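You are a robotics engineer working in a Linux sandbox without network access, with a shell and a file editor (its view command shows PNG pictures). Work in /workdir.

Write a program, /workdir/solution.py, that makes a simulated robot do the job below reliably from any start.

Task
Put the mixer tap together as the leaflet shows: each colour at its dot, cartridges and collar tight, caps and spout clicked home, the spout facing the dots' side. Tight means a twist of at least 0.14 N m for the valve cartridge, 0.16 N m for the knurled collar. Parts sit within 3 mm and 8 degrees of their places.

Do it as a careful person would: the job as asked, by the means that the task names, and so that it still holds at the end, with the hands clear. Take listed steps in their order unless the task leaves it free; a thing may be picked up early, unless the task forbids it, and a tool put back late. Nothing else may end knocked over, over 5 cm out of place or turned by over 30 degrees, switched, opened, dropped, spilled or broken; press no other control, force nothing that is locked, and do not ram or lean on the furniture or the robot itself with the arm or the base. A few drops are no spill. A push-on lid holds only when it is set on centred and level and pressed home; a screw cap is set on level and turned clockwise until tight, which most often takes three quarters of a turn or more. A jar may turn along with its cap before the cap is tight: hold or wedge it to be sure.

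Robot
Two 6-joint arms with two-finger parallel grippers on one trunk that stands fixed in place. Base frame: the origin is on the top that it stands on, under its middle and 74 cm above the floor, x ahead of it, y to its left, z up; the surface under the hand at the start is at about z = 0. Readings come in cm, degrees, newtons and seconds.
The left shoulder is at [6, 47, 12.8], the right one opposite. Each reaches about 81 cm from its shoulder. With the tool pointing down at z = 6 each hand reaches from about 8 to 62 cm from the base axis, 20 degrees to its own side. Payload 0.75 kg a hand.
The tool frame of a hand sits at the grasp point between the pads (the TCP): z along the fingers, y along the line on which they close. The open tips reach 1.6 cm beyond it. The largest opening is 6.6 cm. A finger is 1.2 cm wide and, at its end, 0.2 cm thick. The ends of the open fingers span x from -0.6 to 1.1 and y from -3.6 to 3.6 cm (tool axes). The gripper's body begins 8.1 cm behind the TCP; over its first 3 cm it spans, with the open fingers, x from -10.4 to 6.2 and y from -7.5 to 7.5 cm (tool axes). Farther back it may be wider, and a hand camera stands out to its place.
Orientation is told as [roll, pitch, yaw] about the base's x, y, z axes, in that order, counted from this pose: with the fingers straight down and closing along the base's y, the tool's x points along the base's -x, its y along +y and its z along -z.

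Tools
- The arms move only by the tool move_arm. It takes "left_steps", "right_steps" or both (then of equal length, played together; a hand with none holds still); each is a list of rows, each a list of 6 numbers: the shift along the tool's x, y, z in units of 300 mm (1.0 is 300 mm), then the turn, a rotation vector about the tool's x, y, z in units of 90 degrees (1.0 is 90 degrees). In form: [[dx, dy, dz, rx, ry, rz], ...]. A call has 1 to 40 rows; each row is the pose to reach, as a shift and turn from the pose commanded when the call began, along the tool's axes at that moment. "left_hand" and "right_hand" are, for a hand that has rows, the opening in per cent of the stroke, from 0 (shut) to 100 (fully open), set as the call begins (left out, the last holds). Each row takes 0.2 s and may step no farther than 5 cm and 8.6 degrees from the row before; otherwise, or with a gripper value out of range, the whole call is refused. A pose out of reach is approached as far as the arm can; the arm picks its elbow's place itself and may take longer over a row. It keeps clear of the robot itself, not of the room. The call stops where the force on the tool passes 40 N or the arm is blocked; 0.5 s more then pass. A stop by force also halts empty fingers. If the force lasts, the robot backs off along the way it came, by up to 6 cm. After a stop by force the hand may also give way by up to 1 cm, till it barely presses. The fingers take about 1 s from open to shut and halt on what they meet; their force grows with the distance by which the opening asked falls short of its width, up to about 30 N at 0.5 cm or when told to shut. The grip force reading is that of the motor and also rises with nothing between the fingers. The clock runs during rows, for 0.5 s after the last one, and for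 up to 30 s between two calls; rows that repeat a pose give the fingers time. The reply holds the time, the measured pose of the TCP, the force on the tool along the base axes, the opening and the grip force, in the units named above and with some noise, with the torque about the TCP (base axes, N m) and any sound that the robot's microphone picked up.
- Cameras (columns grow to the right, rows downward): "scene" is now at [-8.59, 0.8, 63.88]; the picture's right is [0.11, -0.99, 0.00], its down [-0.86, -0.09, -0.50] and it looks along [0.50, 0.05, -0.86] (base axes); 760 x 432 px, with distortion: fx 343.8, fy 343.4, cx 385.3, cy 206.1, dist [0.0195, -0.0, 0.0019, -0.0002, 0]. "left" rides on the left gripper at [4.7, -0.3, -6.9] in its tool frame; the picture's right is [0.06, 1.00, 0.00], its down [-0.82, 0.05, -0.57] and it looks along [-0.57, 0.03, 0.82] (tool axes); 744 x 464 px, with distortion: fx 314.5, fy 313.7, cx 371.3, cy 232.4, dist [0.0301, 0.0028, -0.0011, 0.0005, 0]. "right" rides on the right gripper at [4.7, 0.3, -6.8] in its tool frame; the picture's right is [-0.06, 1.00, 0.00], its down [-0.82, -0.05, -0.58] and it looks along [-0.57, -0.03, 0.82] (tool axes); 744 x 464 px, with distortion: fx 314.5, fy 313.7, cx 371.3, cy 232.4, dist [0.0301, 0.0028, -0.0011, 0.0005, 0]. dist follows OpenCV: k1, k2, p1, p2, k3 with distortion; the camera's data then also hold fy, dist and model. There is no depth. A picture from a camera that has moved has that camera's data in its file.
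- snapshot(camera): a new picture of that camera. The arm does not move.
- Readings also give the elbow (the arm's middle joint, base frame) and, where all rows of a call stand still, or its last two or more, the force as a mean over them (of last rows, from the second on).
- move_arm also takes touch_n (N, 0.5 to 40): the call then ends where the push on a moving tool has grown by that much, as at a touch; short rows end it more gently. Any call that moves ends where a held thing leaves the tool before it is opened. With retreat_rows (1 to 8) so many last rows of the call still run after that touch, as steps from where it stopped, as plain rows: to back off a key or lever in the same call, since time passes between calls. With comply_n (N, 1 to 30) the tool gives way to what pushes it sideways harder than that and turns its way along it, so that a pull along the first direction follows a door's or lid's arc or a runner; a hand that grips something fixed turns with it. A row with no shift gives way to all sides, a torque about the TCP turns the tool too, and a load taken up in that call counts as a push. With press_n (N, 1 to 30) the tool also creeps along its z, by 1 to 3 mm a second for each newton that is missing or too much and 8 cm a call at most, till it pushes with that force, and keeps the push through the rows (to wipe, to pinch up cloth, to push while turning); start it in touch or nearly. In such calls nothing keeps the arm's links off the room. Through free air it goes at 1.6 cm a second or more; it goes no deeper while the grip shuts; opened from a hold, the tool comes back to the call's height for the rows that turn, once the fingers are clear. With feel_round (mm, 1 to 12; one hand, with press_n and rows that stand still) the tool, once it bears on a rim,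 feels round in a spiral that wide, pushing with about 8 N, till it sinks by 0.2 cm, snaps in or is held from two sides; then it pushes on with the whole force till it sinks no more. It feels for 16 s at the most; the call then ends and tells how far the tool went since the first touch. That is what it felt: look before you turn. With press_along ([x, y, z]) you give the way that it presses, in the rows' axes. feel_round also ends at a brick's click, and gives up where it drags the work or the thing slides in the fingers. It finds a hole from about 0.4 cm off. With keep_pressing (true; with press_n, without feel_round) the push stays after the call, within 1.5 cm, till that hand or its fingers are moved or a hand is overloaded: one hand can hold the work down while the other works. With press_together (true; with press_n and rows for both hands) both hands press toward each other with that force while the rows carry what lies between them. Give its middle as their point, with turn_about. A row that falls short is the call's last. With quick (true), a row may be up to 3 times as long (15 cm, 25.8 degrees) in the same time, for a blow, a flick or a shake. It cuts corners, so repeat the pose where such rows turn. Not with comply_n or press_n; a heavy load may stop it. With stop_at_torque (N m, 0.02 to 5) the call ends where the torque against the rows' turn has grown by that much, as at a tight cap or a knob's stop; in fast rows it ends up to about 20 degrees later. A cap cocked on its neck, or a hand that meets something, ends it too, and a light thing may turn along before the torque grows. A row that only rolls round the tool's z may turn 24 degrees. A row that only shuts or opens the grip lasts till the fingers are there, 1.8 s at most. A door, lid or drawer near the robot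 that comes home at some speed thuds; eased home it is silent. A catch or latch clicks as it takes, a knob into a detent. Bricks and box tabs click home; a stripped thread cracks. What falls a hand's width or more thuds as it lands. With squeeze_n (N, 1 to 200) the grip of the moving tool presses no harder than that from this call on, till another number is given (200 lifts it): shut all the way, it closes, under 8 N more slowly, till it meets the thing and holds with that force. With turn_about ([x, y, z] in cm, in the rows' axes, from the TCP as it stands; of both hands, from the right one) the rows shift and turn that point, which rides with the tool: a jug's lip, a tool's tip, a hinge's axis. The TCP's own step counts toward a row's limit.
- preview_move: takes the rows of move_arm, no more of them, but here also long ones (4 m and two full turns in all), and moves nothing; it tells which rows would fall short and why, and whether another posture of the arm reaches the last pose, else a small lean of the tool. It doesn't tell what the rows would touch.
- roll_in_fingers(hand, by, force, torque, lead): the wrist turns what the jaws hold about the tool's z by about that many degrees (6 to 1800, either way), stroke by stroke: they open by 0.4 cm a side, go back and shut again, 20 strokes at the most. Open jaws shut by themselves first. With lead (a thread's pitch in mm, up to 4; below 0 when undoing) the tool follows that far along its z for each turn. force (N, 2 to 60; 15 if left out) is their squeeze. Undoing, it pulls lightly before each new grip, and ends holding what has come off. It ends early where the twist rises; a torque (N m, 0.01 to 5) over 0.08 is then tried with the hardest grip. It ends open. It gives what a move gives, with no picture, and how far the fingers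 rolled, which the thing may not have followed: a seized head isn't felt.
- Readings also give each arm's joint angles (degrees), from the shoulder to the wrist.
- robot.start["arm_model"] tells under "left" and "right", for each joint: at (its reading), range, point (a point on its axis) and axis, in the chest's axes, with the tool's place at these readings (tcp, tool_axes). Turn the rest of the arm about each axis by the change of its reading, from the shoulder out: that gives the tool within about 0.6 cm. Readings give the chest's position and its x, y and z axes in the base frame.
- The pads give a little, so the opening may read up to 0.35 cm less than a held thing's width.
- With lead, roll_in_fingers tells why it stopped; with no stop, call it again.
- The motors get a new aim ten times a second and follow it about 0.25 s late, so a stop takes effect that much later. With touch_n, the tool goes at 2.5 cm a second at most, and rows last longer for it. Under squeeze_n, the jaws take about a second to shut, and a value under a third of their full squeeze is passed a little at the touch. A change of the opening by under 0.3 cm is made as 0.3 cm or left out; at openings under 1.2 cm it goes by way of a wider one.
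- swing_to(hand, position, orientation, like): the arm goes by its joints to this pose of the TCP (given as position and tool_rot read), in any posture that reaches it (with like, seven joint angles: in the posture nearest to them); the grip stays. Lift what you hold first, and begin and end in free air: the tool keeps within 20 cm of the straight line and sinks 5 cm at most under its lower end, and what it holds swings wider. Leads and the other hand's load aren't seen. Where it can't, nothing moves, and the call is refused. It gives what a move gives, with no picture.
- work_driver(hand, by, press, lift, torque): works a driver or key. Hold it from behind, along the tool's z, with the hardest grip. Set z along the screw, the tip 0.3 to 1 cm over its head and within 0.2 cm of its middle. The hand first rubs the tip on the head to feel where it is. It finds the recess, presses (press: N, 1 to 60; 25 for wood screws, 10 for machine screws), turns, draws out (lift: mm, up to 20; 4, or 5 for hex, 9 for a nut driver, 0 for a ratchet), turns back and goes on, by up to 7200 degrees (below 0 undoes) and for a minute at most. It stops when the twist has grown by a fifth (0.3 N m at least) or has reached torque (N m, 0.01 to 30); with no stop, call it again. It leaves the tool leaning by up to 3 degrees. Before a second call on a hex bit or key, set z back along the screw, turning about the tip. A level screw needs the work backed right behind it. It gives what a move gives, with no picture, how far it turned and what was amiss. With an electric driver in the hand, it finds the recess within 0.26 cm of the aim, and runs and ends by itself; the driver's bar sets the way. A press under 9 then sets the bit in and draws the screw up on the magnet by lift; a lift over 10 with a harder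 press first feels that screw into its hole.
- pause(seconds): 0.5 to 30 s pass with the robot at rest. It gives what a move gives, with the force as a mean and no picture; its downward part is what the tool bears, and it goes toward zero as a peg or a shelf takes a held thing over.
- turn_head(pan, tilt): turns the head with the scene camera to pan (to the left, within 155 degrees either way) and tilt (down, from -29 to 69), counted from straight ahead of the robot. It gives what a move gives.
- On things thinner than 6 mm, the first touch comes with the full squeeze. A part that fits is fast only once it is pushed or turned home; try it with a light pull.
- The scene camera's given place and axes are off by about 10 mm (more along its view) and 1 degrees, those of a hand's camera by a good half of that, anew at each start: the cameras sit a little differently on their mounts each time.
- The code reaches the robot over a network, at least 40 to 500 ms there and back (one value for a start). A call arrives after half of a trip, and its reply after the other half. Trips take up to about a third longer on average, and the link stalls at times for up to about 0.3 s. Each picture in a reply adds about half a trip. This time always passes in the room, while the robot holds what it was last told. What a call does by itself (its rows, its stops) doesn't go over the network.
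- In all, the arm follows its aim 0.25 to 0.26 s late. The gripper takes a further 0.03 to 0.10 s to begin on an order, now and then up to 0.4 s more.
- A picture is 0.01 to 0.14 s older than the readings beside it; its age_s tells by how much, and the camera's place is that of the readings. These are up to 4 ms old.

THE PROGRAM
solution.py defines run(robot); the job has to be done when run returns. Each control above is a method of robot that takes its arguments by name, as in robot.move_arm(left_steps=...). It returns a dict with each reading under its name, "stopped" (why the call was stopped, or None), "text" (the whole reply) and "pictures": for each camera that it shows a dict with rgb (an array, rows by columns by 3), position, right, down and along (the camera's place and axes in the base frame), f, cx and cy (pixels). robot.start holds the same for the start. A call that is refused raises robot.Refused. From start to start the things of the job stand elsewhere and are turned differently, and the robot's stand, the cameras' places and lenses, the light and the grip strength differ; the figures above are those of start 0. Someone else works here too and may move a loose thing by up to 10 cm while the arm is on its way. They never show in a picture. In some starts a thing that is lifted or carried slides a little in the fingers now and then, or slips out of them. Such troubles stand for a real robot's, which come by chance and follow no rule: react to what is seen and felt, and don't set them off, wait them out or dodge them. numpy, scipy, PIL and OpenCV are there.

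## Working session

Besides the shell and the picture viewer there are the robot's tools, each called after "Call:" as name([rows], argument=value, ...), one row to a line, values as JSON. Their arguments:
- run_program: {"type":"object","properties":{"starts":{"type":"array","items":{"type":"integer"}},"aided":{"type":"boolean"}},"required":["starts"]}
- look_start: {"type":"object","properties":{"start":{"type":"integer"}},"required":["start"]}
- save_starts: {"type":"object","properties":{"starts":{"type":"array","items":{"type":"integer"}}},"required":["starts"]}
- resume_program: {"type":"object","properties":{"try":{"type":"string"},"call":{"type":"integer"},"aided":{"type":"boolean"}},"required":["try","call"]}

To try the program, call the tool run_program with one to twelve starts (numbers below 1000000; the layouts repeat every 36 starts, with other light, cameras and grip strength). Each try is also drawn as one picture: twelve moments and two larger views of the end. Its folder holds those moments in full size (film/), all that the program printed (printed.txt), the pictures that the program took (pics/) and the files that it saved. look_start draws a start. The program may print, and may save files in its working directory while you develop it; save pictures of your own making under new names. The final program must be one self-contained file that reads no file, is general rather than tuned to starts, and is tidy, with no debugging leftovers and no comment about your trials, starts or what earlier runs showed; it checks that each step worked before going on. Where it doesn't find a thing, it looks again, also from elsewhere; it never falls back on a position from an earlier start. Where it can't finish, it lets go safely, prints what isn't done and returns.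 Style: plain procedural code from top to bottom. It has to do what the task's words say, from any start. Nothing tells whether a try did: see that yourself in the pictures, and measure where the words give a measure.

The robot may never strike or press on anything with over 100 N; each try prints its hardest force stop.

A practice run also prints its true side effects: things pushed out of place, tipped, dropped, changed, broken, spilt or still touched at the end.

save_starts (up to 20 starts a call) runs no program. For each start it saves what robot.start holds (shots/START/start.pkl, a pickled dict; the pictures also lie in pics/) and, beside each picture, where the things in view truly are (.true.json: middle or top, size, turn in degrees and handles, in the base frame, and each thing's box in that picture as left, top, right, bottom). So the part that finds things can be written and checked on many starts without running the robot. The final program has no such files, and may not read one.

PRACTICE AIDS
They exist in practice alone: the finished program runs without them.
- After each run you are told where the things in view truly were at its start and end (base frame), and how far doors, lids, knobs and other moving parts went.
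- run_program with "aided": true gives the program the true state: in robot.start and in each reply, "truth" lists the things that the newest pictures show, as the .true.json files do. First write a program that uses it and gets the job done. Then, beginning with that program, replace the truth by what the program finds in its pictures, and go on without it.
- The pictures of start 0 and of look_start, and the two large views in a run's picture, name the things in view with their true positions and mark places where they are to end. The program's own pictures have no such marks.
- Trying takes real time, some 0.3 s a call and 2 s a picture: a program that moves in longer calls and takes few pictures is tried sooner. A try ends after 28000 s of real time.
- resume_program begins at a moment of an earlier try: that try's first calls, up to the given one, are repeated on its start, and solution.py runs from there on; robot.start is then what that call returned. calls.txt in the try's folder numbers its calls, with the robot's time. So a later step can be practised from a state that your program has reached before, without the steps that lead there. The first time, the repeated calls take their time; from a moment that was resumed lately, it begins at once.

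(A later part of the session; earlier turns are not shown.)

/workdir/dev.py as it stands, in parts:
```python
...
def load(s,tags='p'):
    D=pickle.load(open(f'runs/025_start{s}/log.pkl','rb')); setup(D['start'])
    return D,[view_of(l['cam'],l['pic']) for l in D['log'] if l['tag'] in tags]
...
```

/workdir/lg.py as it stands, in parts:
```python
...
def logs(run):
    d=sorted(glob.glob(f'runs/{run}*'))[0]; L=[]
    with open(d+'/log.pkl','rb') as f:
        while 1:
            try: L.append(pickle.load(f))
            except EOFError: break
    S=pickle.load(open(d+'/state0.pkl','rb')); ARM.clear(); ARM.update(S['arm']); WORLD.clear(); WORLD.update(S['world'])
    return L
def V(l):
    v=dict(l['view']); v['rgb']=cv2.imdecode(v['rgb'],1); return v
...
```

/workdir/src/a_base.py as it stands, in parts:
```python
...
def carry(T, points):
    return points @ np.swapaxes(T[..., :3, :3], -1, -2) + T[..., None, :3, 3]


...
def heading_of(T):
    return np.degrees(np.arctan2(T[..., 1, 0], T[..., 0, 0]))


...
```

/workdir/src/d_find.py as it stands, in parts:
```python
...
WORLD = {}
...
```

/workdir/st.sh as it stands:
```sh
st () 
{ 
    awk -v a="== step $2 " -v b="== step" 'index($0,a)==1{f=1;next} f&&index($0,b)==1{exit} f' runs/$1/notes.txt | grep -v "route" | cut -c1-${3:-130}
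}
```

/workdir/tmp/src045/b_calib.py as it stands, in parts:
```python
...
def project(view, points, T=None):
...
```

Call:
run_program(starts=[53,54,55,82,88,79,81,73,77,84,72,75], aided=true)

```text
start 53: the program ran to its end; ended at 2387 s after 1235 calls; force stops 0; side effects: none; picture: runs/046_start53/film.png
truly, at the start (base frame, cm): seat seal middle [24.2, 26.1, 0.4], turned 156.0 degrees; base ring middle [12.5, 23.3, 0.4], turned 36.0 degrees; valve shroud middle [20.5, 4.5, 1.7], turned 89.0 degrees; cross handle middle [4.8, 9.8, 0.8], turned -99.0 degrees; seat seal middle [31.9, -26.2, 0.4], turned 125.0 degrees; base ring middle [13.5, 12.9, 0.4], turned 53.0 degrees; valve shroud middle [11.4, -19.1, 1.7], turned -166.0 degrees; cross handle middle [8.7, -10.5, 0.8], turned 175.0 degrees; flow strainer middle [40.5, 15.2, 0.4], turned 167.0 degrees; spout bush middle [13.7, -2.6, 0.7], turned -133.0 degrees; spout seal middle [56.5, 28.7, 0.4], turned 179.0 degrees; valve cartridge middle [37.7, 23.3, 1.4], turned -99.0 degrees; index cap middle [23.1, -9.4, 0.6], turned 64.0 degrees; valve cartridge middle [28.7, 50.5, 1.4], turned -157.0 degrees; index cap middle [18.9, 19.4, 0.6], turned 40.0 degrees; knurled collar middle [32.7, 41.5, 0.9], turned -24.0 degrees
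truly, at the end (base frame, cm): base ring middle [29.4, 15.6, 4.8], turned 36.0 degrees; valve shroud middle [29.5, 15.6, 6.9], turned 74.0 degrees; cross handle middle [29.5, 15.6, 9.4], turned -90.0 degrees; base ring middle [29.5, 0.6, 4.8], turned 159.0 degrees; valve shroud middle [29.6, 0.6, 6.9], turned 90.0 degrees; cross handle middle [29.5, 0.5, 9.4], turned -179.0 degrees; index cap middle [29.5, 15.5, 11.0], turned 110.0 degrees; index cap middle [29.5, 0.5, 10.9], turned 56.0 degrees; knurled collar middle [29.5, 8.0, 7.1], turned -21.0 degrees; tap spout middle [25.4, 8.2, 13.2], turned -92.0 degrees

start 54: the program ran to its end; ended at 2506 s after 1160 calls; force stops 0; side effects: none; picture: runs/046_start54/film.png
truly, at the start (base frame, cm): seat seal middle [27.4, 35.4, 0.4], turned -16.0 degrees; base ring middle [25.1, 23.7, 0.4], turned -28.0 degrees; valve shroud middle [45.2, 13.9, 1.7], turned 92.0 degrees; cross handle middle [37.4, 48.1, 0.8], turned -23.0 degrees; seat seal middle [25.6, -33.1, 0.4], turned 128.0 degrees; base ring middle [8.8, -21.3, 0.4], turned -121.0 degrees; valve shroud middle [23.1, -22.7, 1.7], turned 21.0 degrees; cross handle middle [20.9, -40.7, 0.8], turned 111.0 degrees; flow strainer middle [7.8, 17.2, 0.4], turned 142.0 degrees; spout bush middle [39.5, -30.6, 0.7], turned 2.0 degrees; spout seal middle [39.4, 26.4, 0.4], turned 113.0 degrees; valve cartridge middle [59.9, 25.5, 1.4], turned -43.0 degrees; index cap middle [29.4, -13.7, 0.6], turned 128.0 degrees; valve cartridge middle [50.4, 38.4, 1.4], turned -69.0 degrees; index cap middle [24.7, 5.2, 0.6], turned -118.0 degrees; knurled collar middle [20.7, 33.2, 0.9], turned -177.0 degrees
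truly, at the end (base frame, cm): base ring middle [34.5, 10.6, 4.8], turned -30.0 degrees; valve shroud middle [34.5, 10.6, 6.9], turned 91.0 degrees; cross handle middle [34.5, 10.6, 9.4], turned -89.0 degrees; base ring middle [34.5, -4.5, 4.8], turned -90.0 degrees; valve shroud middle [34.6, -4.5, 6.9], turned 5.0 degrees; cross handle middle [34.5, -4.5, 9.4], turned 179.0 degrees; index cap middle [34.5, 10.5, 10.9], turned -179.0 degrees; index cap middle [34.5, -4.5, 10.9], turned -179.0 degrees; knurled collar middle [34.5, 3.0, 7.1], turned 121.0 degrees; tap spout middle [30.4, 3.2, 13.2], turned -92.0 degrees

start 55: the program ran to its end; ended at 2224 s after 1268 calls; force stops 0; side effects: none; picture: runs/046_start55/film.png
truly, at the start (base frame, cm): seat seal middle [47.3, 14.5, 0.4], turned 126.0 degrees; base ring middle [11.7, 11.5, 0.4], turned -43.0 degrees; valve shroud middle [19.5, 10.6, 1.7], turned 170.0 degrees; cross handle middle [13.2, 0.1, 0.8], turned -138.0 degrees; seat seal middle [48.1, 1.5, 0.4], turned 31.0 degrees; base ring middle [22.0, -1.1, 0.4], turned 124.0 degrees; valve shroud middle [44.5, -8.7, 1.7], turned 139.0 degrees; cross handle middle [28.3, -38.3, 0.8], turned -159.0 degrees; flow strainer middle [63.6, 28.4, 0.4], turned -91.0 degrees; spout bush middle [28.7, -23.9, 0.7], turned 90.0 degrees; spout seal middle [46.7, -2.7, 0.4], turned -175.0 degrees; valve cartridge middle [39.7, 23.1, 1.4], turned 55.0 degrees; index cap middle [31.1, -14.1, 0.6], turned 72.0 degrees; valve cartridge middle [40.8, 32.4, 1.4], turned 63.0 degrees; index cap middle [22.5, 19.3, 0.6], turned 39.0 degrees; knurled collar middle [30.2, 40.8, 0.9], turned 55.0 degrees
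truly, at the end (base frame, cm): base ring middle [34.4, 10.6, 4.8], turned -89.0 degrees; valve shroud middle [34.5, 10.6, 6.9], turned -175.0 degrees; cross handle middle [34.5, 10.5, 9.4], turned 90.0 degrees; base ring middle [34.5, -4.5, 4.8], turned 127.0 degrees; valve shroud middle [34.5, -4.6, 6.9], turned 140.0 degrees; cross handle middle [34.5, -4.5, 9.4], turned -89.0 degrees; index cap middle [34.5, 10.5, 10.9], turned 137.0 degrees; index cap middle [34.5, -4.5, 11.0], turned 39.0 degrees; knurled collar middle [34.5, 3.0, 7.1], turned -63.0 degrees; tap spout middle [30.4, 3.1, 13.2], turned -92.0 degrees

start 82: the program ran to its end; ended at 2417 s after 1363 calls; force stops 0; side effects: none; picture: runs/046_start82/film.png
truly, at the start (base frame, cm): seat seal middle [44.0, 4.6, 0.4], turned -106.0 degrees; base ring middle [25.4, 16.5, 0.4], turned 70.0 degrees; valve shroud middle [10.2, 9.0, 1.7], turned 98.0 degrees; cross handle middle [22.8, 34.8, 0.8], turned 157.0 degrees; seat seal middle [17.1, -11.9, 0.4], turned -167.0 degrees; base ring middle [21.9, -5.9, 0.4], turned -67.0 degrees; valve shroud middle [37.5, -14.5, 1.7], turned -76.0 degrees; cross handle middle [33.5, -24.7, 0.8], turned -93.0 degrees; flow strainer middle [48.5, 2.4, 0.4], turned 149.0 degrees; spout bush middle [21.5, -16.9, 0.7], turned -99.0 degrees; spout seal middle [31.2, 50.8, 0.4], turned 162.0 degrees; valve cartridge middle [48.8, 27.8, 1.4], turned -110.0 degrees; index cap middle [15.7, -18.6, 0.6], turned 78.0 degrees; valve cartridge middle [48.2, 42.1, 1.4], turned -58.0 degrees; index cap middle [19.7, 24.2, 0.6], turned -169.0 degrees; knurled collar middle [38.7, 39.9, 0.9], turned 106.0 degrees
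truly, at the end (base frame, cm): base ring middle [34.5, 10.5, 4.8], turned 87.0 degrees; valve shroud middle [34.6, 10.4, 6.9], turned 53.0 degrees; cross handle middle [34.5, 10.5, 9.4], turned 180.0 degrees; base ring middle [34.5, -4.6, 4.8], turned -85.0 degrees; valve shroud middle [34.5, -4.6, 6.9], turned -31.0 degrees; cross handle middle [34.6, -4.5, 9.4], turned -180.0 degrees; index cap middle [34.5, 10.5, 10.9], turned 122.0 degrees; index cap middle [34.5, -4.5, 11.0], turned -169.0 degrees; knurled collar middle [34.5, 3.0, 7.1], turned -69.0 degrees; tap spout middle [30.4, 3.0, 13.2], turned -91.0 degrees

start 88: the program ran to its end; ended at 2415 s after 1223 calls; force stops 0; side effects: none; picture: runs/046_start88/film.png
truly, at the start (base frame, cm): seat seal middle [12.8, 5.8, 0.4], turned 114.0 degrees; base ring middle [41.2, 16.6, 0.4], turned -171.0 degrees; valve shroud middle [19.6, 11.9, 1.7], turned 63.0 degrees; cross handle middle [23.2, 31.9, 0.8], turned -169.0 degrees; seat seal middle [18.7, -4.6, 0.4], turned -80.0 degrees; base ring middle [15.5, -12.0, 0.4], turned 62.0 degrees; valve shroud middle [20.6, 2.1, 1.7], turned 124.0 degrees; cross handle middle [26.1, -10.1, 0.8], turned -91.0 degrees; flow strainer middle [49.2, 1.3, 0.4], turned 135.0 degrees; spout bush middle [43.6, -35.8, 0.7], turned -42.0 degrees; spout seal middle [47.2, 40.9, 0.4], turned 127.0 degrees; valve cartridge middle [49.2, 17.3, 1.4], turned 133.0 degrees; index cap middle [25.5, -19.5, 0.6], turned 112.0 degrees; valve cartridge middle [48.8, 33.1, 1.4], turned 0.0 degrees; index cap middle [10.8, 17.7, 0.6], turned -98.0 degrees; knurled collar middle [31.4, 23.1, 0.9], turned -50.0 degrees
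truly, at the end (base frame, cm): base ring middle [34.6, 10.4, 4.8], turned 148.0 degrees; valve shroud middle [34.5, 10.6, 6.9], turned 78.0 degrees; cross handle middle [34.5, 10.5, 9.4], turned 180.0 degrees; base ring middle [34.5, -4.5, 4.8], turned 77.0 degrees; valve shroud middle [34.5, -4.5, 6.9], turned 123.0 degrees; cross handle middle [34.5, -4.5, 9.4], turned -93.0 degrees; index cap middle [34.5, 10.6, 11.0], turned 141.0 degrees; index cap middle [34.5, -4.5, 10.9], turned -84.0 degrees; knurled collar middle [34.5, 3.0, 7.1], turned -56.0 degrees; tap spout middle [30.4, 3.0, 13.2], turned -90.0 degrees

start 79: the program ran to its end; ended at 2276 s after 1252 calls; force stops 0; side effects: none; picture: runs/046_start79/film.png
truly, at the start (base frame, cm): seat seal middle [34.9, 44.3, 0.4], turned -148.0 degrees; base ring middle [40.9, 2.0, 0.4], turned 34.0 degrees; valve shroud middle [3.6, 32.3, 1.7], turned 130.0 degrees; cross handle middle [13.4, 14.9, 0.8], turned -162.0 degrees; seat seal middle [41.1, -5.5, 0.4], turned 161.0 degrees; base ring middle [0.0, -16.7, 0.4], turned -168.0 degrees; valve shroud middle [41.9, -13.0, 1.7], turned 160.0 degrees; cross handle middle [3.9, -32.1, 0.8], turned 172.0 degrees; flow strainer middle [14.3, 5.6, 0.4], turned 45.0 degrees; spout bush middle [26.7, -20.8, 0.7], turned 119.0 degrees; spout seal middle [16.1, -13.3, 0.4], turned -54.0 degrees; valve cartridge middle [44.2, 9.9, 1.4], turned -91.0 degrees; index cap middle [25.8, -29.5, 0.6], turned 38.0 degrees; valve cartridge middle [44.5, 31.3, 1.3], turned 52.0 degrees; index cap middle [9.4, 22.8, 0.6], turned -55.0 degrees; knurled collar middle [26.9, 25.7, 0.9], turned -68.0 degrees
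truly, at the end (base frame, cm): base ring middle [29.5, 5.5, 4.8], turned 51.0 degrees; valve shroud middle [29.5, 5.5, 6.9], turned 129.0 degrees; cross handle middle [29.5, 5.5, 9.4], turned -180.0 degrees; base ring middle [29.5, -9.5, 4.8], turned -105.0 degrees; valve shroud middle [29.5, -9.5, 6.9], turned 159.0 degrees; cross handle middle [29.6, -9.5, 9.4], turned -180.0 degrees; spout seal middle [29.6, -2.0, 7.0], turned 0.0 degrees; index cap middle [29.5, 5.5, 10.9], turned 64.0 degrees; index cap middle [29.5, -9.5, 10.9], turned 20.0 degrees; knurled collar middle [29.5, -2.0, 7.1], turned -125.0 degrees; tap spout middle [25.4, -2.1, 13.2], turned -88.0 degrees

start 81: the program ran to its end; ended at 2428 s after 1214 calls; force stops 0; side effects: none; picture: runs/046_start81/film.png
truly, at the start (base frame, cm): seat seal middle [29.3, 44.8, 0.4], turned 54.0 degrees; base ring middle [6.8, 12.9, 0.4], turned 96.0 degrees; valve shroud middle [24.2, 25.3, 1.7], turned -104.0 degrees; cross handle middle [37.2, 21.6, 0.8], turned -60.0 degrees; seat seal middle [25.1, -18.8, 0.4], turned -74.0 degrees; base ring middle [44.7, -10.5, 0.4], turned -144.0 degrees; valve shroud middle [23.1, -1.2, 1.7], turned -109.0 degrees; cross handle middle [23.2, -11.5, 0.8], turned 65.0 degrees; flow strainer middle [39.8, 28.5, 0.4], turned 98.0 degrees; spout bush middle [52.3, -21.6, 0.7], turned -45.0 degrees; spout seal middle [24.6, 17.2, 0.4], turned -100.0 degrees; valve cartridge middle [43.6, 12.3, 1.4], turned -48.0 degrees; index cap middle [11.6, -12.5, 0.6], turned 91.0 degrees; valve cartridge middle [53.3, 30.4, 1.4], turned 97.0 degrees; index cap middle [20.5, 15.4, 0.6], turned -92.0 degrees; knurled collar middle [28.1,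 36.6, 0.9], turned -55.0 degrees
truly, at the end (base frame, cm): base ring middle [34.6, 10.5, 4.8], turned 51.0 degrees; valve shroud middle [34.5, 10.5, 6.9], turned -89.0 degrees; cross handle middle [34.5, 10.5, 9.4], turned -90.0 degrees; base ring middle [34.5, -4.6, 4.8], turned -149.0 degrees; valve shroud middle [34.5, -4.5, 6.9], turned -139.0 degrees; cross handle middle [34.5, -4.5, 9.4], turned 0.0 degrees; index cap middle [34.5, 10.5, 10.9], turned 75.0 degrees; index cap middle [34.5, -4.5, 11.0], turned -60.0 degrees; knurled collar middle [34.5, 3.0, 7.1], turned -128.0 degrees; tap spout middle [30.4, 3.2, 13.2], turned -92.0 degrees

start 73: the program ran to its end; ended at 2002 s after 1125 calls; force stops 0; side effects: none; picture: runs/046_start73/film.png
truly, at the start (base frame, cm): seat seal middle [13.8, 26.7, 0.4], turned 27.0 degrees; base ring middle [26.1, 37.1, 0.4], turned 127.0 degrees; valve shroud middle [7.6, 10.5, 1.7], turned 115.0 degrees; cross handle middle [26.0, 29.2, 0.8], turned 90.0 degrees; seat seal middle [17.5, -23.0, 0.4], turned 62.0 degrees; base ring middle [17.2, -1.9, 0.4], turned 167.0 degrees; valve shroud middle [40.2, -17.2, 1.7], turned -117.0 degrees; cross handle middle [49.9, -29.3, 0.8], turned 85.0 degrees; flow strainer middle [38.0, 36.8, 0.4], turned 150.0 degrees; spout bush middle [39.8, -41.7, 0.7], turned 63.0 degrees; spout seal middle [33.2, 28.8, 0.4], turned -150.0 degrees; valve cartridge middle [39.9, 9.8, 1.4], turned 63.0 degrees; index cap middle [21.9, -12.0, 0.6], turned -13.0 degrees; valve cartridge middle [34.5, 18.4, 1.4], turned -78.0 degrees; index cap middle [17.1, 5.8, 0.6], turned 148.0 degrees; knurled collar middle [23.8, 16.8, 0.9], turned -22.0 degrees
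truly, at the end (base frame, cm): base ring middle [29.5, 5.5, 4.8], turned 126.0 degrees; valve shroud middle [29.5, 5.5, 6.9], turned 58.0 degrees; cross handle middle [29.5, 5.6, 9.4], turned 90.0 degrees; base ring middle [29.6, -9.5, 4.8], turned -150.0 degrees; valve shroud middle [29.5, -9.5, 6.9], turned -118.0 degrees; cross handle middle [29.5, -9.5, 9.4], turned 180.0 degrees; spout seal middle [29.5, -2.0, 7.0], turned -168.0 degrees; valve cartridge middle [29.5, 5.5, 8.1], turned -85.0 degrees; index cap middle [29.5, 5.5, 11.0], turned 61.0 degrees; index cap middle [29.5, -9.5, 10.9], turned -180.0 degrees; knurled collar middle [29.5, -2.0, 7.1], turned -34.0 degrees; tap spout middle [25.4, -2.0, 13.2], turned -90.0 degrees

start 77: the program ran to its end; ended at 722 s after 362 calls; force stops 0; side effects: none; picture: runs/046_start77/film.png
truly, at the start (base frame, cm): seat seal middle [19.8, 19.5, 0.4], turned -52.0 degrees; base ring middle [59.1, 43.0, 0.4], turned 168.0 degrees; valve shroud middle [27.0, 30.3, 1.7], turned -124.0 degrees; cross handle middle [22.1, 39.1, 0.8], turned 90.0 degrees; seat seal middle [28.1, -22.4, 0.4], turned -39.0 degrees; base ring middle [11.9, 11.2, 0.4], turned -154.0 degrees; valve shroud middle [36.2, -28.3, 1.7], turned -160.0 degrees; cross handle middle [35.6, -6.6, 0.8], turned 110.0 degrees; flow strainer middle [32.8, 48.0, 0.4], turned 64.0 degrees; spout bush middle [6.1, -24.7, 0.7], turned -25.0 degrees; spout seal middle [47.0, 4.2, 0.4], turned -62.0 degrees; valve cartridge middle [49.4, 31.9, 1.4], turned -65.0 degrees; index cap middle [40.6, -14.0, 0.6], turned 130.0 degrees; valve cartridge middle [39.9, 59.6, 1.4], turned 106.0 degrees; index cap middle [35.7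, 30.3, 0.6], turned -11.0 degrees; knurled collar middle [47.9, 52.1, 0.9], turned 119.0 degrees
truly, at the end (base frame, cm): base ring middle [59.1, 43.0, 0.4], turned 168.0 degrees; valve shroud middle [27.0, 30.3, 1.7], turned -124.0 degrees; cross handle middle [22.1, 39.1, 0.8], turned 90.0 degrees; seat seal middle [34.5, 5.4, 4.8], turned 9.0 degrees; base ring middle [11.9, 11.2, 0.4], turned -154.0 degrees; valve shroud middle [42.6, -35.4, 1.7], turned -153.0 degrees; cross handle middle [35.6, -6.6, 0.8], turned 110.0 degrees; flow strainer middle [32.8, 48.0, 0.4], turned 64.0 degrees; spout bush middle [6.1, -24.7, 0.7], turned -25.0 degrees; spout seal middle [47.0, 4.2, 0.4], turned -62.0 degrees; valve cartridge middle [49.4, 31.9, 1.4], turned -65.0 degrees; index cap middle [40.6, -14.0, 0.6], turned 130.0 degrees; valve cartridge middle [39.9, 59.6, 1.4], turned 106.0 degrees; index cap middle [35.7, 30.3, 0.6], turned -11.0 degrees; knurled collar middle [47.9, 52.1, 0.9], turned 119.0 degrees; tap spout middle [45.0, -13.4, 7.7], turned 0.0 degrees
Not done, from this step on: red cartridge at the red boss

start 84: the program ran to its end; ended at 2081 s after 1181 calls; force stops 0; side effects: none; picture: runs/046_start84/film.png
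truly, at the start (base frame, cm): seat seal middle [14.0, 9.3, 0.4], turned -15.0 degrees; base ring middle [-2.7, 30.6, 0.4], turned 141.0 degrees; valve shroud middle [8.0, 7.4, 1.7], turned -11.0 degrees; cross handle middle [25.0, 35.5, 0.8], turned 15.0 degrees; seat seal middle [37.6, -11.6, 0.4], turned 120.0 degrees; base ring middle [21.3, -20.4, 0.4], turned -83.0 degrees; valve shroud middle [33.3, -33.6, 1.7], turned -3.0 degrees; cross handle middle [11.5, -22.9, 0.8], turned 72.0 degrees; flow strainer middle [0.2, 20.4, 0.4], turned -159.0 degrees; spout bush middle [11.0, -12.8, 0.7], turned 118.0 degrees; spout seal middle [39.5, -3.2, 0.4], turned -156.0 degrees; valve cartridge middle [39.7, 8.0, 1.4], turned 135.0 degrees; index cap middle [27.9, -27.0, 0.6], turned -5.0 degrees; valve cartridge middle [48.9, 33.0, 1.4], turned -32.0 degrees; index cap middle [18.0, 10.2, 0.6], turned -14.0 degrees; knurled collar middle [29.4, 26.0, 0.9], turned -78.0 degrees
truly, at the end (base frame, cm): base ring middle [29.4, 5.6, 4.8], turned 173.0 degrees; valve shroud middle [29.5, 5.6, 6.9], turned -69.0 degrees; cross handle middle [29.4, 5.5, 9.4], turned 10.0 degrees; base ring middle [29.5, -9.5, 4.8], turned -119.0 degrees; valve shroud middle [29.6, -9.5, 6.9], turned 162.0 degrees; cross handle middle [29.4, -9.5, 9.4], turned 88.0 degrees; spout seal middle [29.6, -2.0, 7.0], turned -149.0 degrees; index cap middle [29.5, 5.5, 10.9], turned 28.0 degrees; index cap middle [29.5, -9.5, 10.9], turned -14.0 degrees; knurled collar middle [29.5, -2.0, 7.1], turned -93.0 degrees; tap spout middle [25.4, -2.1, 13.2], turned -89.0 degrees

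start 72: the program ran to its end; ended at 2651 s after 1369 calls; force stops 0; side effects: none; picture: runs/046_start72/film.png
truly, at the start (base frame, cm): seat seal middle [18.2, 21.3, 0.4], turned 157.0 degrees; base ring middle [33.0, 22.3, 0.4], turned 90.0 degrees; valve shroud middle [44.1, -3.8, 1.7], turned -103.0 degrees; cross handle middle [23.8, 29.4, 0.8], turned 92.0 degrees; seat seal middle [26.8, -14.3, 0.4], turned -156.0 degrees; base ring middle [16.6, -35.6, 0.4], turned -62.0 degrees; valve shroud middle [13.2, -2.5, 1.7], turned 75.0 degrees; cross handle middle [11.0, -12.7, 0.8], turned 168.0 degrees; flow strainer middle [13.9, 18.3, 0.4], turned -99.0 degrees; spout bush middle [48.9, -38.8, 0.7], turned -160.0 degrees; spout seal middle [29.9, 47.1, 0.4], turned -31.0 degrees; valve cartridge middle [44.5, 16.8, 1.4], turned 87.0 degrees; index cap middle [34.5, -28.8, 0.6], turned -41.0 degrees; valve cartridge middle [52.7, 33.7, 1.4], turned -101.0 degrees; index cap middle [24.6, 4.1, 0.6], turned -70.0 degrees; knurled collar middle [31.9, 33.9, 0.9], turned -108.0 degrees
truly, at the end (base frame, cm): base ring middle [34.5, 10.6, 4.8], turned 90.0 degrees; valve shroud middle [34.6, -4.5, 6.9], turned -100.0 degrees; cross handle middle [34.5, 10.6, 9.4], turned 90.0 degrees; base ring middle [34.5, -4.6, 4.8], turned -60.0 degrees; valve shroud middle [34.6, 10.5, 6.9], turned 60.0 degrees; cross handle middle [34.5, -4.5, 9.4], turned -180.0 degrees; index cap middle [34.5, 10.5, 10.9], turned 81.0 degrees; index cap middle [34.5, -4.5, 10.9], turned -114.0 degrees; knurled collar middle [34.5, 3.0, 7.1], turned -175.0 degrees; tap spout middle [30.4, 3.0, 13.2], turned -90.0 degrees

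start 75: the program ran to its end; ended at 2287 s after 1294 calls; force stops 0; side effects: none; picture: runs/046_start75/film.png
truly, at the start (base frame, cm): seat seal middle [17.6, 12.7, 0.4], turned -127.0 degrees; base ring middle [8.1, 30.8, 0.4], turned 179.0 degrees; valve shroud middle [54.3, 33.6, 1.7], turned 74.0 degrees; cross handle middle [22.3, 20.5, 0.8], turned 82.0 degrees; seat seal middle [15.8, 19.1, 0.4], turned -2.0 degrees; base ring middle [21.2, -30.9, 0.4], turned 109.0 degrees; valve shroud middle [1.4, -25.5, 1.7], turned 16.0 degrees; cross handle middle [35.9, -14.6, 0.8], turned 136.0 degrees; flow strainer middle [43.8, -9.3, 0.4], turned -63.0 degrees; spout bush middle [37.4, -27.0, 0.7], turned 8.0 degrees; spout seal middle [26.6, 33.4, 0.4], turned 107.0 degrees; valve cartridge middle [48.5, 21.5, 1.4], turned -65.0 degrees; index cap middle [18.2, -18.0, 0.6], turned -5.0 degrees; valve cartridge middle [39.3, 40.9, 1.4], turned 72.0 degrees; index cap middle [43.9, 15.8, 0.6], turned -150.0 degrees; knurled collar middle [31.2, 27.1, 0.9], turned -69.0 degrees
truly, at the end (base frame, cm): base ring middle [34.4, 10.6, 4.8], turned 180.0 degrees; valve shroud middle [34.4, 10.6, 6.9], turned 44.0 degrees; cross handle middle [34.4, 10.5, 9.4], turned 91.0 degrees; base ring middle [34.5, -4.5, 4.8], turned 111.0 degrees; valve shroud middle [34.5, -4.6, 6.9], turned 77.0 degrees; cross handle middle [34.5, -4.5, 9.4], turned -180.0 degrees; index cap middle [34.5, 10.5, 10.9], turned 12.0 degrees; index cap middle [34.5, -4.5, 10.9], turned 179.0 degrees; knurled collar middle [34.5, 3.0, 7.1], turned -82.0 degrees; tap spout middle [30.4, 3.1, 13.2], turned -92.0 degrees
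```

```bash
cd /workdir; python3 an.py 046 | cut -c1-420; . ./st.sh; st 046_start77 2 150 | head -50; grep -h survey runs/046*/notes.txt | cut -c1-170
```

```text
046_start53  17 calls 1234 cpu 114 | 2:redge relay2 | 3:bldge relay2 | 7:shoud pecks11 | 14:speal Z7.3/t45 | 15:colar turned1500 | 
046_start54  17 calls 1159 cpu 109 | 2:redge relay2,turned1230 | 
046_start55  17 calls 1267 cpu 116 | 3:bldge relay2 | 5:baing FAILED1,found again1 | 10:recap pecks8 | 
046_start72  17 calls 1368 cpu 118 | 2:redge STOP1,found again1,relay2 | 5:baing shift[ 0.3  0.  -0.3] | 7:shoud pecks5,shift[ 0.3  0.  -0.2] | 10:recap pecks1 | 11:blcap pecks4 | 12:stner pecks1 | 14:speal Z7.2/t16 | 
046_start73  17 calls 1124 cpu 105 | 2:redge FAILED1,found again1,relay2 | 
046_start75  17 calls 1293 cpu 111 | 0:seeal Z5.3/t50 | 3:bldge relay2 | 10:recap pecks13 | 
046_start77  99 calls 361 cpu 131 | 2:redge FAILED14,relay14 | Not done, from this step on: red cartridge at the red boss
046_start79  17 calls 1251 cpu 116 | 2:redge turned1230 | 5:baing FAILED1,found again1,relay2,shift[ 0.1  0.  -0.3] | 11:blcap pecks5 | 
046_start81  17 calls 1213 cpu 106 | 2:redge relay2,turned1200 | 11:blcap pecks10 | 
046_start82  17 calls 1362 cpu 125 | 0:seeal FAILED1 | 1:seeal FAILED1,found again1 | 2:redge STOP1,found again1,relay4 | 4:baing FAILED1,found again1,shift[0.3 0.  0. ] | 8:hadle pecks1 | 10:recap pecks1,FAILED1 | 12:stner FAILED1,shift[0.7 0.  0. ],Z4.8/t180 | 14:speal shift[0.3 0.  0. ],Z7.4/t58 | 15:colar turned1245 | 
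046_start84  17 calls 1180 cpu 118 | 3:bldge relay2 | 4:baing FAILED3,STOP3,relay4 | 5:baing shift[ 0.2  0.  -0.4] | 
046_start88  17 calls 1222 cpu 110 | 3:bldge relay2,turned1215 | 6:shoud pecks9 | 10:recap pecks1 | 11:blcap pecks1 | 
red cartridge red left [47.49 34.67] cost 17.7 head -66 pitch 10 w 2.7 ('relay', array([16.55, 20.91,  1.35]))
  locate [ 0.09 -0.09  0.  ] 0.44
  locate [-0.18  0.06  0.  ] 0.43
  FAILED [48.27 32.96  1.34] 
red cartridge red left [47.4  34.64] cost 18.8 head 115 pitch -10 w 2.7 ('relay', array([46.8 ,  8.3 ,  1.35]))
  locate [0.09 0.07 0.  ] 0.55
  locate [-0.02  0.    0.  ] 0.58
  FAILED [48.33 33.06  1.3 ] 
red cartridge red left [47.47 34.71] cost 23.3 head -65 pitch 15 w 2.7 ('relay', array([16.55, 20.91,  1.35]))
  locate [-0.02 -0.09  0.  ] 0.51
  locate [-0.04  0.06  0.  ] 0.50
  FAILED [48.39 32.98  1.31] 
red cartridge red left [47.42 34.69] cost 23.8 head 115 pitch -20 w 2.7 ('relay', array([ 21.35, -12.91,   1.35]))
  locate [0.02 0.04 0.  ] 0.62
  locate [-0.02  0.04  0.  ] 0.63
  FAILED [48.28 33.    1.35] 
red cartridge red left [47.42 34.77] cost 27.5 head 115 pitch -5 w 2.7 ('relay', array([46.8 ,  8.3 ,  1.35]))
  locate [ 0.05 -0.06  0.  ] 0.52
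  locate [-0.    0.04  0.  ] 0.56
  FAILED [48.25 32.88  1.31] 
red cartridge red left [47.46 34.74] cost 28.1 head -65 pitch 5 w 2.7 ('relay', array([16.55, 20.91,  1.35]))
  locate [ 0.05 -0.05  0.  ] 0.41
  locate [-0.04 -0.02  0.  ] 0.44
  FAILED [48.25 32.97  1.31] 
red cartridge red left [47.46 34.67] cost 30.4 head 114 pitch -25 w 2.7 ('relay', array([ 30.  , -15.7 ,   1.35]))
  locate [-0.02  0.04  0.  ] 0.65
  locate [-0.06  0.1   0.  ] 0.62
  FAILED [48.33 33.07  1.38] 
red cartridge red left [47.38 34.82] cost 31.6 head -65 pitch 0 w 2.7 ('relay', array([16.55, 20.91,  1.35]))
  locate [ 0.09 -0.18  0.  ] 0.42
  locate [-0.02  0.04  0.  ] 0.44
  FAILED [48.32 32.99  1.29] 
red cartridge red left [47.45 34.67] cost 35.7 head 115 pitch -5 w 2.7 ('relay', array([46.8 ,  8.3 ,  1.35]))
  locate [0.07 0.07 0.  ] 0.50
  locate [-0.03  0.02  0.  ] 0.55
  FAILED [48.3  33.06  1.32] 
red cartridge red left [47.49 34.76] cost 37.4 head -65 pitch 15 w 2.7 ('relay', array([16.55, 20.91,  1.35]))
  locate [-0.04 -0.18  0.  ] 0.49
  locate [-0.05  0.11  0.  ] 0.47
  FAILED [48.23 33.01  1.36] 
red cartridge red left [47.4  34.68] cost 43.8 head -65 pitch 15 w 2.7 ('relay', array([16.55, 20.91,  1.35]))
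  locate [ 0.07 -0.05  0.  ] 0.52
  locate [-0.02  0.06  0.  ] 0.50
  FAILED [48.31 32.96  1.32] 
red cartridge red left [47.44 34.69] cost 38.7 head 115 pitch -25 w 2.7 ('relay', array([ 30.  , -15.7 ,   1.35]))
  locate [-0.05  0.05  0.  ] 0.64
  locate [0.02 0.04 0.  ] 0.64
  FAILED [48.28 33.02  1.34] 
red cartridge red left [47.42 34.78] cost 44.0 head 115 pitch -5 w 2.7 ('relay', array([46.8 ,  8.3 ,  1.35]))
  locate [-0.03 -0.03  0.  ] 0.50
survey 17 [('handle', '0.91'), ('shroud', '0.88'), ('handle', '0.82'), ('bush', '0.78')] 0.28759612831129705 0.31492050688252266
survey 17 [('handle', '1.04'), ('strainer', '1.03'), ('shroud', '0.99'), ('blue cap', '0.96')] 0.5426170894338179 0.2912185495178837
survey 17 [('base ring', '0.99'), ('handle', '0.98'), ('shroud', '0.93'), ('blue cap', '0.91')] 0.4811280061483556 0.27087908366125196
survey 17 [('seat seal', '1.05'), ('shroud', '1.01'), ('base ring', '0.81'), ('handle', '0.81')] 0.45630245729090785 0.26144064250036175
survey 17 [('seat seal', '0.93'), ('seat seal', '0.90'), ('handle', '0.90'), ('bush', '0.86')] 0.4106821430004625 0.29184903091507564
survey 17 [('shroud', '0.97'), ('handle', '0.97'), ('shroud', '0.95'), ('base ring', '0.76')] 0.3371497921051043 0.25693080602118185
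survey 17 [('spout seal', '0.97'), ('base ring', '0.95'), ('collar', '0.93'), ('bush', '0.72')] 0.520584998818432 0.2899897750357663
survey 17 [('spout seal', '0.95'), ('handle', '0.94'), ('handle', '0.94'), ('bush', '1.21')] 0.4751123486550572 0.28830093263418805
survey 17 [('spout seal', '1.00'), ('handle', '0.98'), ('seat seal', '0.83'), ('bush', '0.72')] 0.363230991071659 0.28572043506749367
survey 17 [('seat seal', '1.00'), ('seat seal', '0.93'), ('shroud', '0.92'), ('strainer', '0.88')] 0.3126215699525804 0.2514862843486785
survey 17 [('red cap', '1.01'), ('base ring', '0.99'), ('blue cartridge', '0.91'), ('strainer', '0.88')] 0.4249080041810744 0.3053929927699427
survey 17 [('shroud', '1.03'), ('seat seal', '1.03'), ('handle', '1.01'), ('base ring', '0.83')] 0.525963881900395 0.26195919796127876
```

```bash
cd /workdir; cat > t32.py <<'E'
from lg import *
L=logs('046_start77'); S=[l for l in L if l['tag']=='locate' and l['name']=='red cartridge']
ims=[]
for l in (S[0],S[2]):
    v=V(l); im=v['rgb'][:,:,::-1].copy(); R=WORLD['rack']
    for z in (0,1.3):
        c=carry(R,np.array([[-2,-7.5,z],[2,-7.5,z],[2,7.5,z],[-2,7.5,z]])); cv2.polylines(im,[project(v,np.concatenate([np.linspace(c[k],c[(k+1)%4],20) for k in range(4)])).astype(np.int32)],True,(0,255,255*(z==0)),1)
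    ims.append(im)
cv2.imwrite('tmp/m.png',np.hstack(ims)); print(WORLD['rack'][:3,3],heading_of(WORLD['rack']),WORLD['tap'][:3,3],(np.linalg.inv(WORLD['rack'])@S[0]['pose'])[:3,2:].T)
for d in sorted(glob.glob('runs/04[56]*')):
    S=pickle.load(open(d+'/state0.pkl','rb'))['world']; print(d[5:],(np.linalg.inv(S['tap'])@S['rack'])[:2,3],'%.0f %.1f'%(heading_of(S['rack']),heading_of(S['tap'])),end='; ')
E
python3 t32.py
```

```text
[44.1 39.4  0. ] -3.0000000000000004 [33.8 13.   0. ] [[ 0.46 -0.89  0.  ]
 [ 3.73 -4.63  1.35]]
045_start37 [10.33 26.52] -3 0.1; 045_start38 [10.25 26.5 ] 0 -0.4; 045_start41 [10.19 26.66] -3 0.0; 045_start43 [10.27 26.38] 0 0.0; 045_start44 [10.57 26.6 ] -3 0.1; 045_start45 [10.34 26.32] 0 -0.2; 045_start46 [10.63 26.39] -3 -0.3; 045_start47 [10.42 26.39] -3 0.2; 045_start48 [10.51 26.59] -3 0.3; 045_start49 [10.28 23.39] -3 0.2; 045_start50 [10.38 26.32] -3 -0.1; 045_start52 [10.66 26.28] -3 -0.4; 046_start53 [10.32 26.4 ] 0 0.5; 046_start54 [10.09 26.31] 0 -0.3; 046_start55 [10.33 26.45] 0 0.9; 046_start72 [10.35 26.47] -3 -0.2; 046_start73 [10.26 26.38] 0 0.0; 046_start75 [10.46 26.47] -3 0.4; 046_start77 [10.23 26.43] -3 -0.2; 046_start79 [10.09 26.54] 0 -0.4; 046_start81 [10.52 26.22] 0 0.0; 046_start82 [10.48 26.46] 0 -0.2; 046_start84 [10.21 26.4 ] 0 0.2; 046_start88 [10.51 26.23] -3 -0.7; 
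```

View /workdir/tmp/m.png

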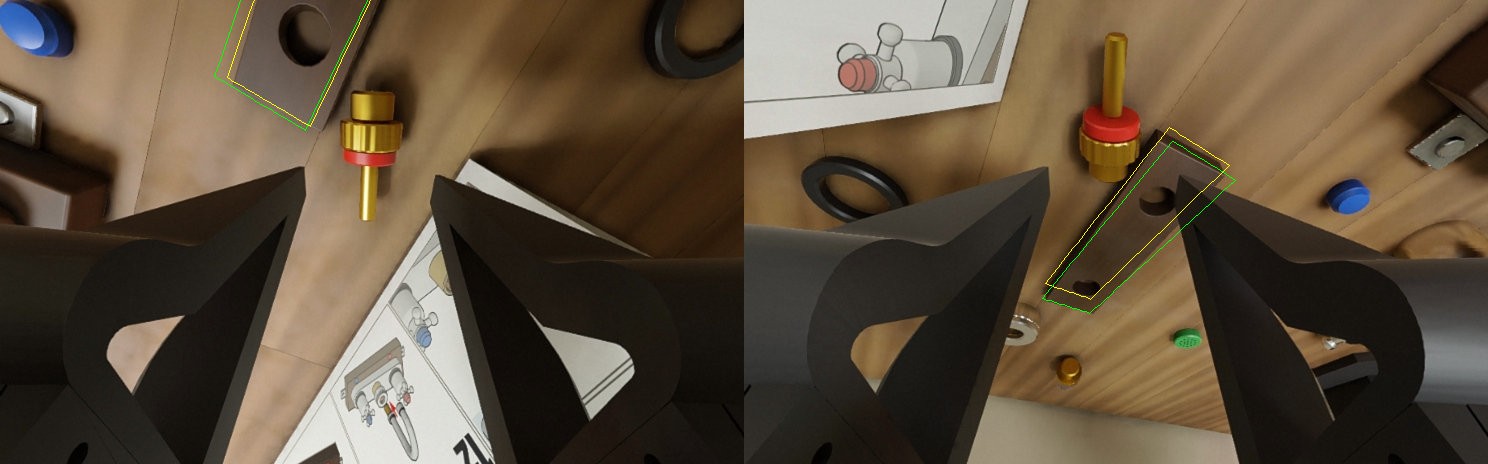

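```bash
cd /workdir; . ./st.sh; st 046_start82 12 150; echo; st 046_start82 14 150;  echo; st 046_start53 14 150 | tail -5; echo; st 046_start82 2 190 | head -22; echo; st 046_start72 2 190 | head -14; grep -h -A1 "tamp" runs/046*/notes.txt | grep -v "^--" | paste - - | sed 's/  */ /g' | cut -c1-170
```

```text
strainer middle left [48.12  2.15] cost 0.6 head -45 pitch -10 w 2.5 
  locate [ 0.07 -0.02  0.  ] 0.38
  locate [0.02 0.08 0.  ] 0.42
  FAILED [48.3   2.11  0.77] 
strainer middle left [48.2  2.2] cost 1.3 head 105 pitch 10 w 2.5 
  locate [-0.16 -0.05  0.  ] 0.71
  locate [ 0.   -0.02  0.  ] 0.71
  at [-0.07 -0.01  0.25]
  shut 2.48
  in hand [0. 0. 0.] 1.07 w 2.48 [34.6, 2.8, 8.7] tilt 0 yaw -1.0
  down 7.34 [0. 0.] [ 0.04 -0.02 -0.04] [ 0.06 -0.03  0.19] [-3.   5.8 -1.3] 0.31 0.2 0.19
  last look
  in hand [0.7 0.  0. ] 1.28 w 2.48 [34.5, 2.9, 7.8] tilt 0 yaw -1.0
  placed [34.4, 2.9, 4.8] tilt 180 yaw 62.0
  in place [-0.05 -0.04  0.19] 0.55 [34.4, 2.9, 4.8] tilt 180 yaw 62.0

spout seal middle left [31.02 50.52] cost 0.0 head -0 pitch 0 w 2.5 
  locate [0.07 0.09 0.  ] 0.83
  locate [-0.02  0.02  0.  ] 0.78
  at [ 0.04 -0.02  0.  ]
  shut 1.6
  in hand [0.3 0.  0. ] 0.47 w 1.6 [34.5, 2.9, 8.8] tilt 0 yaw 120.0
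  down 7.40 [0. 0.] [ 0.01 -0.04  0.09] [-0.04 -0.02  0.05] [-2.1  2.  -1. ] 0.13 0.05
  last look
  in hand [0.2 0.  0. ] 0.42 w 1.6 [34.7, 2.6, 7.5] tilt 19 yaw 119.0
  placed [34.6, 2.9, 7.4] tilt 58 yaw 135.0
  tamp [-0.01 -0.1   0.31] [-2.2  3.7 -0.9] 1.84 0.3 0.29 0.31
  in place [0.   0.14 0.55] 0.35 [34.6, 3.0, 7.4] tilt 53 yaw 89.0

  last look
  in hand [0. 0. 0.] 1.22 w 1.79 [29.8, 7.8, 7.8] tilt 1 yaw -76.0
  placed [29.7, 7.9, 7.3] tilt 45 yaw -84.0
  tamp [ 0.2  -0.1   0.21] [ 4.  -4.8  5. ] 1.86 0.21 0.22 0.21
  in place [ 0.29 -0.14 -0.11] 0.44 [29.6, 8.0, 7.2] tilt 38 yaw -63.0

red cartridge red left [49.47 30.3 ] cost 16.8 head -111 pitch -5 w 1.8 ('relay', array([46.8 , 11.7 ,  1.35]))
  locate [0.1 0.  0. ] 0.43
  locate [ 0.   -0.02  0.  ] 0.49
  at [-0.   -0.13 -0.01]
  shut 1.72
  in hand [0. 0. 0.] 0.69 w 1.72 [46.8, 9.0, 4.0] tilt 90 yaw -172.0
red cartridge red right [46.8 11.7] cost 6.9 head 90 pitch -50 w 2.7 ('relay', array([44.4,  8.8,  0. ]))
  locate [0.35 0.15 0.  ] 0.60
  locate [-0.03  0.08  0.  ] 0.68
  at [0.49 0.08 0.27]
  shut 2.6
  in hand [0. 0. 0.] 1.04 w 2.6 [44.7, 8.9, 5.7] tilt 1 yaw -98.0
red cartridge red left [44.4  8.8] cost 0.0 head -45 pitch 0 w 2.7 
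  locate [ 0.   -0.16  0.  ] 0.36
  locate [-0.06  0.02  0.  ] 0.44
  at [-0.09  0.03 -0.11]
  shut 2.56
  DROPPED red cartridge [44.49  8.63 11.25] 0.0 231
STOP left ["left joints allow a turn about the tool's z of: [170.0, -170.0]", 'stopped in row 5 (left hand): the held thing left the tool; the commanded pose is now the measured one']
  found again [1.03 0.9  1.35]
red cartridge red left [45.53  9.53] cost 13.8 head 50 pitch 0 w 2.7 ('relay', array([46.8 , 11.7 ,  1.35]))
  locate [-0.07  0.09  0.  ] 0.47

red cartridge red left [44.42 13.52] cost 7.2 head -93 pitch -45 w 2.7 ('relay', array([20.4, 37.6,  0. ]))
  locate [0.07 0.16 0.  ] 0.53
  locate [ 0.02 -0.    0.  ] 0.56
  at [-0.03  0.05  0.06]
  shut 2.58
  in hand [0. 0. 0.] 0.96 w 2.58 [20.3, 37.9, 5.6] tilt 0 yaw -34.0
red cartridge red left [20.4 37.6] cost 0.4 head -30 pitch 10 w 2.7 
  locate [0.1  0.02 0.  ] 0.64
  locate [-0.01  0.02  0.  ] 0.65
  at [0.06 0.06 0.08]
  shut 2.59
  DROPPED red cartridge [28.72 28.43  6.87] 0.0 181
STOP left ["left joints allow a turn about the tool's z of: [180.0, -170.0]", 'stopped in row 5 (left hand): the held thing left the tool; the commanded pose is now the measured one']
  found again [-2.4   9.48  1.35]
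 tamp [-0.07 0.05 0.39] [-2.9 3.3 6.1] 0.0 0.39 0.39 0.39	 in place [ 0.05 -0.12 -0.1 ] 0.36 [29.5, 15.5, 4.8] tilt 0 yaw 162.0
 tamp [0.06 0. 0.25] [1. 2.5 5.8] 0.03 0.32 0.25 0.25	 in place [ 0.1 -0.12 -0.15] 0.52 [29.5, 0.5, 4.8] tilt 0 yaw -155.0
 tamp [ 0.2 -0.1 0.21] [ 4. -4.8 5. ] 1.86 0.21 0.22 0.21	 in place [ 0.29 -0.14 -0.11] 0.44 [29.6, 8.0, 7.2] tilt 38 yaw -63.0
 tamp [0.01 0.02 0.28] [-0.5 -0.5 2.5] 0.0 0.28 0.28 0.28	 in place [ 0.14 -0.2 -0.2 ] 0.48 [34.6, 10.4, 4.8] tilt 0 yaw -28.0
 tamp [0.07 0.01 0.15] [-1.3 -1.6 -0.6] 0.0 0.14 0.14 0.15	 in place [ 0.14 -0.05 -0.23] 0.51 [34.5, -4.5, 4.8] tilt 0 yaw 123.0
 tamp [-0.01 0.03 0.3 ] [ 2.7 -4.2 7.3] 1.98 0.3 0.3 0.3	 in place [ 0. -0.05 -0.12] 0.83 [34.5, 3.0, 7.0] tilt 0 yaw 88.0
 tamp [-0.01 -0.02 0.2 ] [0.1 0.8 0.9] 0.0 0.18 0.18 0.2	 in place [-0.02 0.05 -0.02] 0.20 [34.4, 10.6, 4.8] tilt 0 yaw 120.0
 tamp [-0.01 -0.03 0.3 ] [-3. -5.4 -2.6] 0.0 0.26 0.31 0.3	 in place [ 0.09 0.01 -0.29] 0.54 [34.5, -4.5, 4.8] tilt 0 yaw 31.0
 tamp [ 0.03 -0.07 0.08] [ 2.4 -4.5 1.6] 1.86 0.08	 in place [ 0.21 0. -0.15] 0.45 [34.6, 3.0, 7.0] tilt 0 yaw -150.0
 tamp [-0.07 0.04 0.52] [-3.8 4.7 5.6] 0.02 0.53 0.52 0.52	 in place [ 0.05 -0.16 -0.17] 0.41 [34.5, 10.5, 4.8] tilt 0 yaw 180.0
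 tamp [0.05 0.06 0.24] [-1.7 -2.5 -1.7] 0.05 0.26 0.24 0.24	 in place [ 0.08 -0.07 -0.2 ] 0.46 [34.5, -4.5, 4.8] tilt 0 yaw 164.0
 tamp [ 0.06 -0.04 0.48] [-4.5 6.7 -1.6] 2.0 0.34 0.34 0.48	 in place [ 0.09 -0.14 -0.19] 0.83 [34.6, 2.9, 7.0] tilt 0 yaw -78.0
 tamp [0. 0. 0.32] [-0.5 0.9 5.8] 0.04 0.32 0.32 0.32	 in place [0.04 0. 0.16] 0.28 [29.6, 5.6, 4.8] tilt 0 yaw 39.0
 tamp [-0.08 -0.04 0.12] [-3.1 -4.2 -1.2] 0.0 0.28 0.12	 in place [ 0.21 0.03 -0.14] 0.44 [29.5, -9.5, 4.8] tilt 0 yaw 27.0
 tamp [ 0.1 -0. 0.18] [-0.2 1.4 1.8] 1.85 0.23 0.16 0.18	 in place [0.11 0.19 0.08] 0.51 [29.5, -2.0, 7.0] tilt 0 yaw -165.0
 tamp [ 0.03 -0.04 0.85] [-3.4 4.6 10.7] 0.0 0.85	 in place [0. 0.05 0.55] 0.38 [34.5, 10.6, 5.2] tilt 43 yaw 54.0
 tamp [-0.02 -0.04 0.19] [1.6 1. 4.5] 0.0 0.19 0.18 0.19	 in place [ 0.07 -0.1 -0.05] 0.47 [34.6, -4.6, 4.8] tilt 0 yaw -150.0
 tamp [-0.06 -0.05 0.25] [-2.4 2.4 -0.7] 1.88 0.25 0.26 0.25	 in place [-0.16 0.16 0.12] 0.41 [34.4, 2.9, 7.0] tilt 0 yaw 91.0
 tamp [-0.02 0.07 0.12] [-2. 1.4 0.2] 0.0 0.12 0.12	 in place [-0.02 0. -0.02] 0.35 [34.5, 20.5, 4.8] tilt 0 yaw -36.0
 tamp [0.05 0.13 0.05] [-1.6 2.5 1.3] 0.0 0.05	 in place [ 0.09 -0.03 -0.12] 0.41 [34.5, 5.4, 4.8] tilt 0 yaw 9.0
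 tamp [-0.01 0.07 0.44] [-0.1 1. 3.9] 0.0 0.44 0.44 0.44	 in place [ 0.04 -0.16 0.16] 0.30 [29.5, 5.5, 4.8] tilt 0 yaw 178.0
 tamp [0.06 0.08 0.38] [-1.2 -1.4 3.3] 0.04 0.38 0.38 0.38	 in place [ 0.05 -0.03 -0.11] 0.52 [29.5, -9.5, 4.8] tilt 0 yaw 160.0
 tamp [ 0.06 -0.04 -0.1 ] [ 1. 2.1 -1. ] 1.86 0.18 -0.1	 in place [0.02 0.07 0.04] 0.85 [29.5, -1.9, 7.0] tilt 0 yaw 0.0
 tamp [-0.04 0.06 0.26] [-1.4 2.3 0.2] 0.0 0.34 0.29 0.26	 in place [-0.05 0.07 -0.05] 0.36 [34.4, 10.6, 4.8] tilt 0 yaw 24.0
 tamp [ 0.04 -0. 0.36] [2. 3.2 4.3] 0.0 0.38 0.37 0.36	 in place [ 0.04 0.12 -0.02] 0.54 [34.6, -4.4, 4.8] tilt 0 yaw -92.0
 tamp [-0.02 -0.01 0.23] [-3.7 6.4 -0.9] 1.9 0.18 0.18 0.23	 in place [-0.05 0.14 0.07] 0.74 [34.4, 3.1, 7.0] tilt 0 yaw -63.0
 tamp [-0.04 -0.01 0.42] [0. 0.9 4.6] 0.0 0.43 0.42 0.42	 in place [-0.03 0. -0.04] 0.24 [34.4, 10.5, 4.8] tilt 0 yaw -58.0
 tamp [0.05 0.03 0.34] [-1.6 -0.9 1.4] 0.0 0.35 0.34 0.34	 in place [-0.07 0.02 0.13] 0.47 [34.5, -4.5, 4.8] tilt 0 yaw 62.0
 tamp [-0.01 -0.1 0.31] [-2.2 3.7 -0.9] 1.84 0.3 0.29 0.31	 in place [0. 0.14 0.55] 0.35 [34.6, 3.0, 7.4] tilt 53 yaw 89.0
 tamp [-0.08 0.02 0.25] [-0.4 1.5 3.3] 0.0 0.32 0.31 0.25	 in place [ 0.07 -0.12 -0.26] 0.37 [29.5, 5.5, 4.8] tilt 0 yaw -74.0
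 tamp [ 0.02 -0.01 0.03] [ 1.1 1.8 -0.7] 0.0 0.03	 in place [ 0.12 0.02 -0.32] 0.51 [29.5, -9.4, 4.8] tilt 0 yaw 137.0
 tamp [0.01 0.03 0.01] [-1. -2.2 -0.9] 1.86 0.18 0.17 0.01	 in place [ 0.03 -0.12 -0.15] 0.87 [29.5, -2.1, 7.0] tilt 0 yaw -151.0
 tamp [0. 0.05 0.41] [-3.7 5.9 -0.1] 0.04 0.41 0.41 0.41	 in place [ 0.21 -0.07 -0.32] 0.41 [34.6, 10.5, 4.8] tilt 0 yaw 62.0
 tamp [-0.03 -0.01 0.36] [-2.6 -3.7 -1.2] 0.06 0.37 0.35 0.36	 in place [ 0.03 -0.02 -0.22] 0.56 [34.4, -4.5, 4.8] tilt 0 yaw -95.0
 tamp [ 0.05 -0.1 0.29] [-1.9 2.7 -0.3] 1.96 0.28 0.29 0.29	 in place [ 0.1 -0.09 -0.2 ] 0.85 [34.6, 3.0, 7.0] tilt 0 yaw 61.0
```

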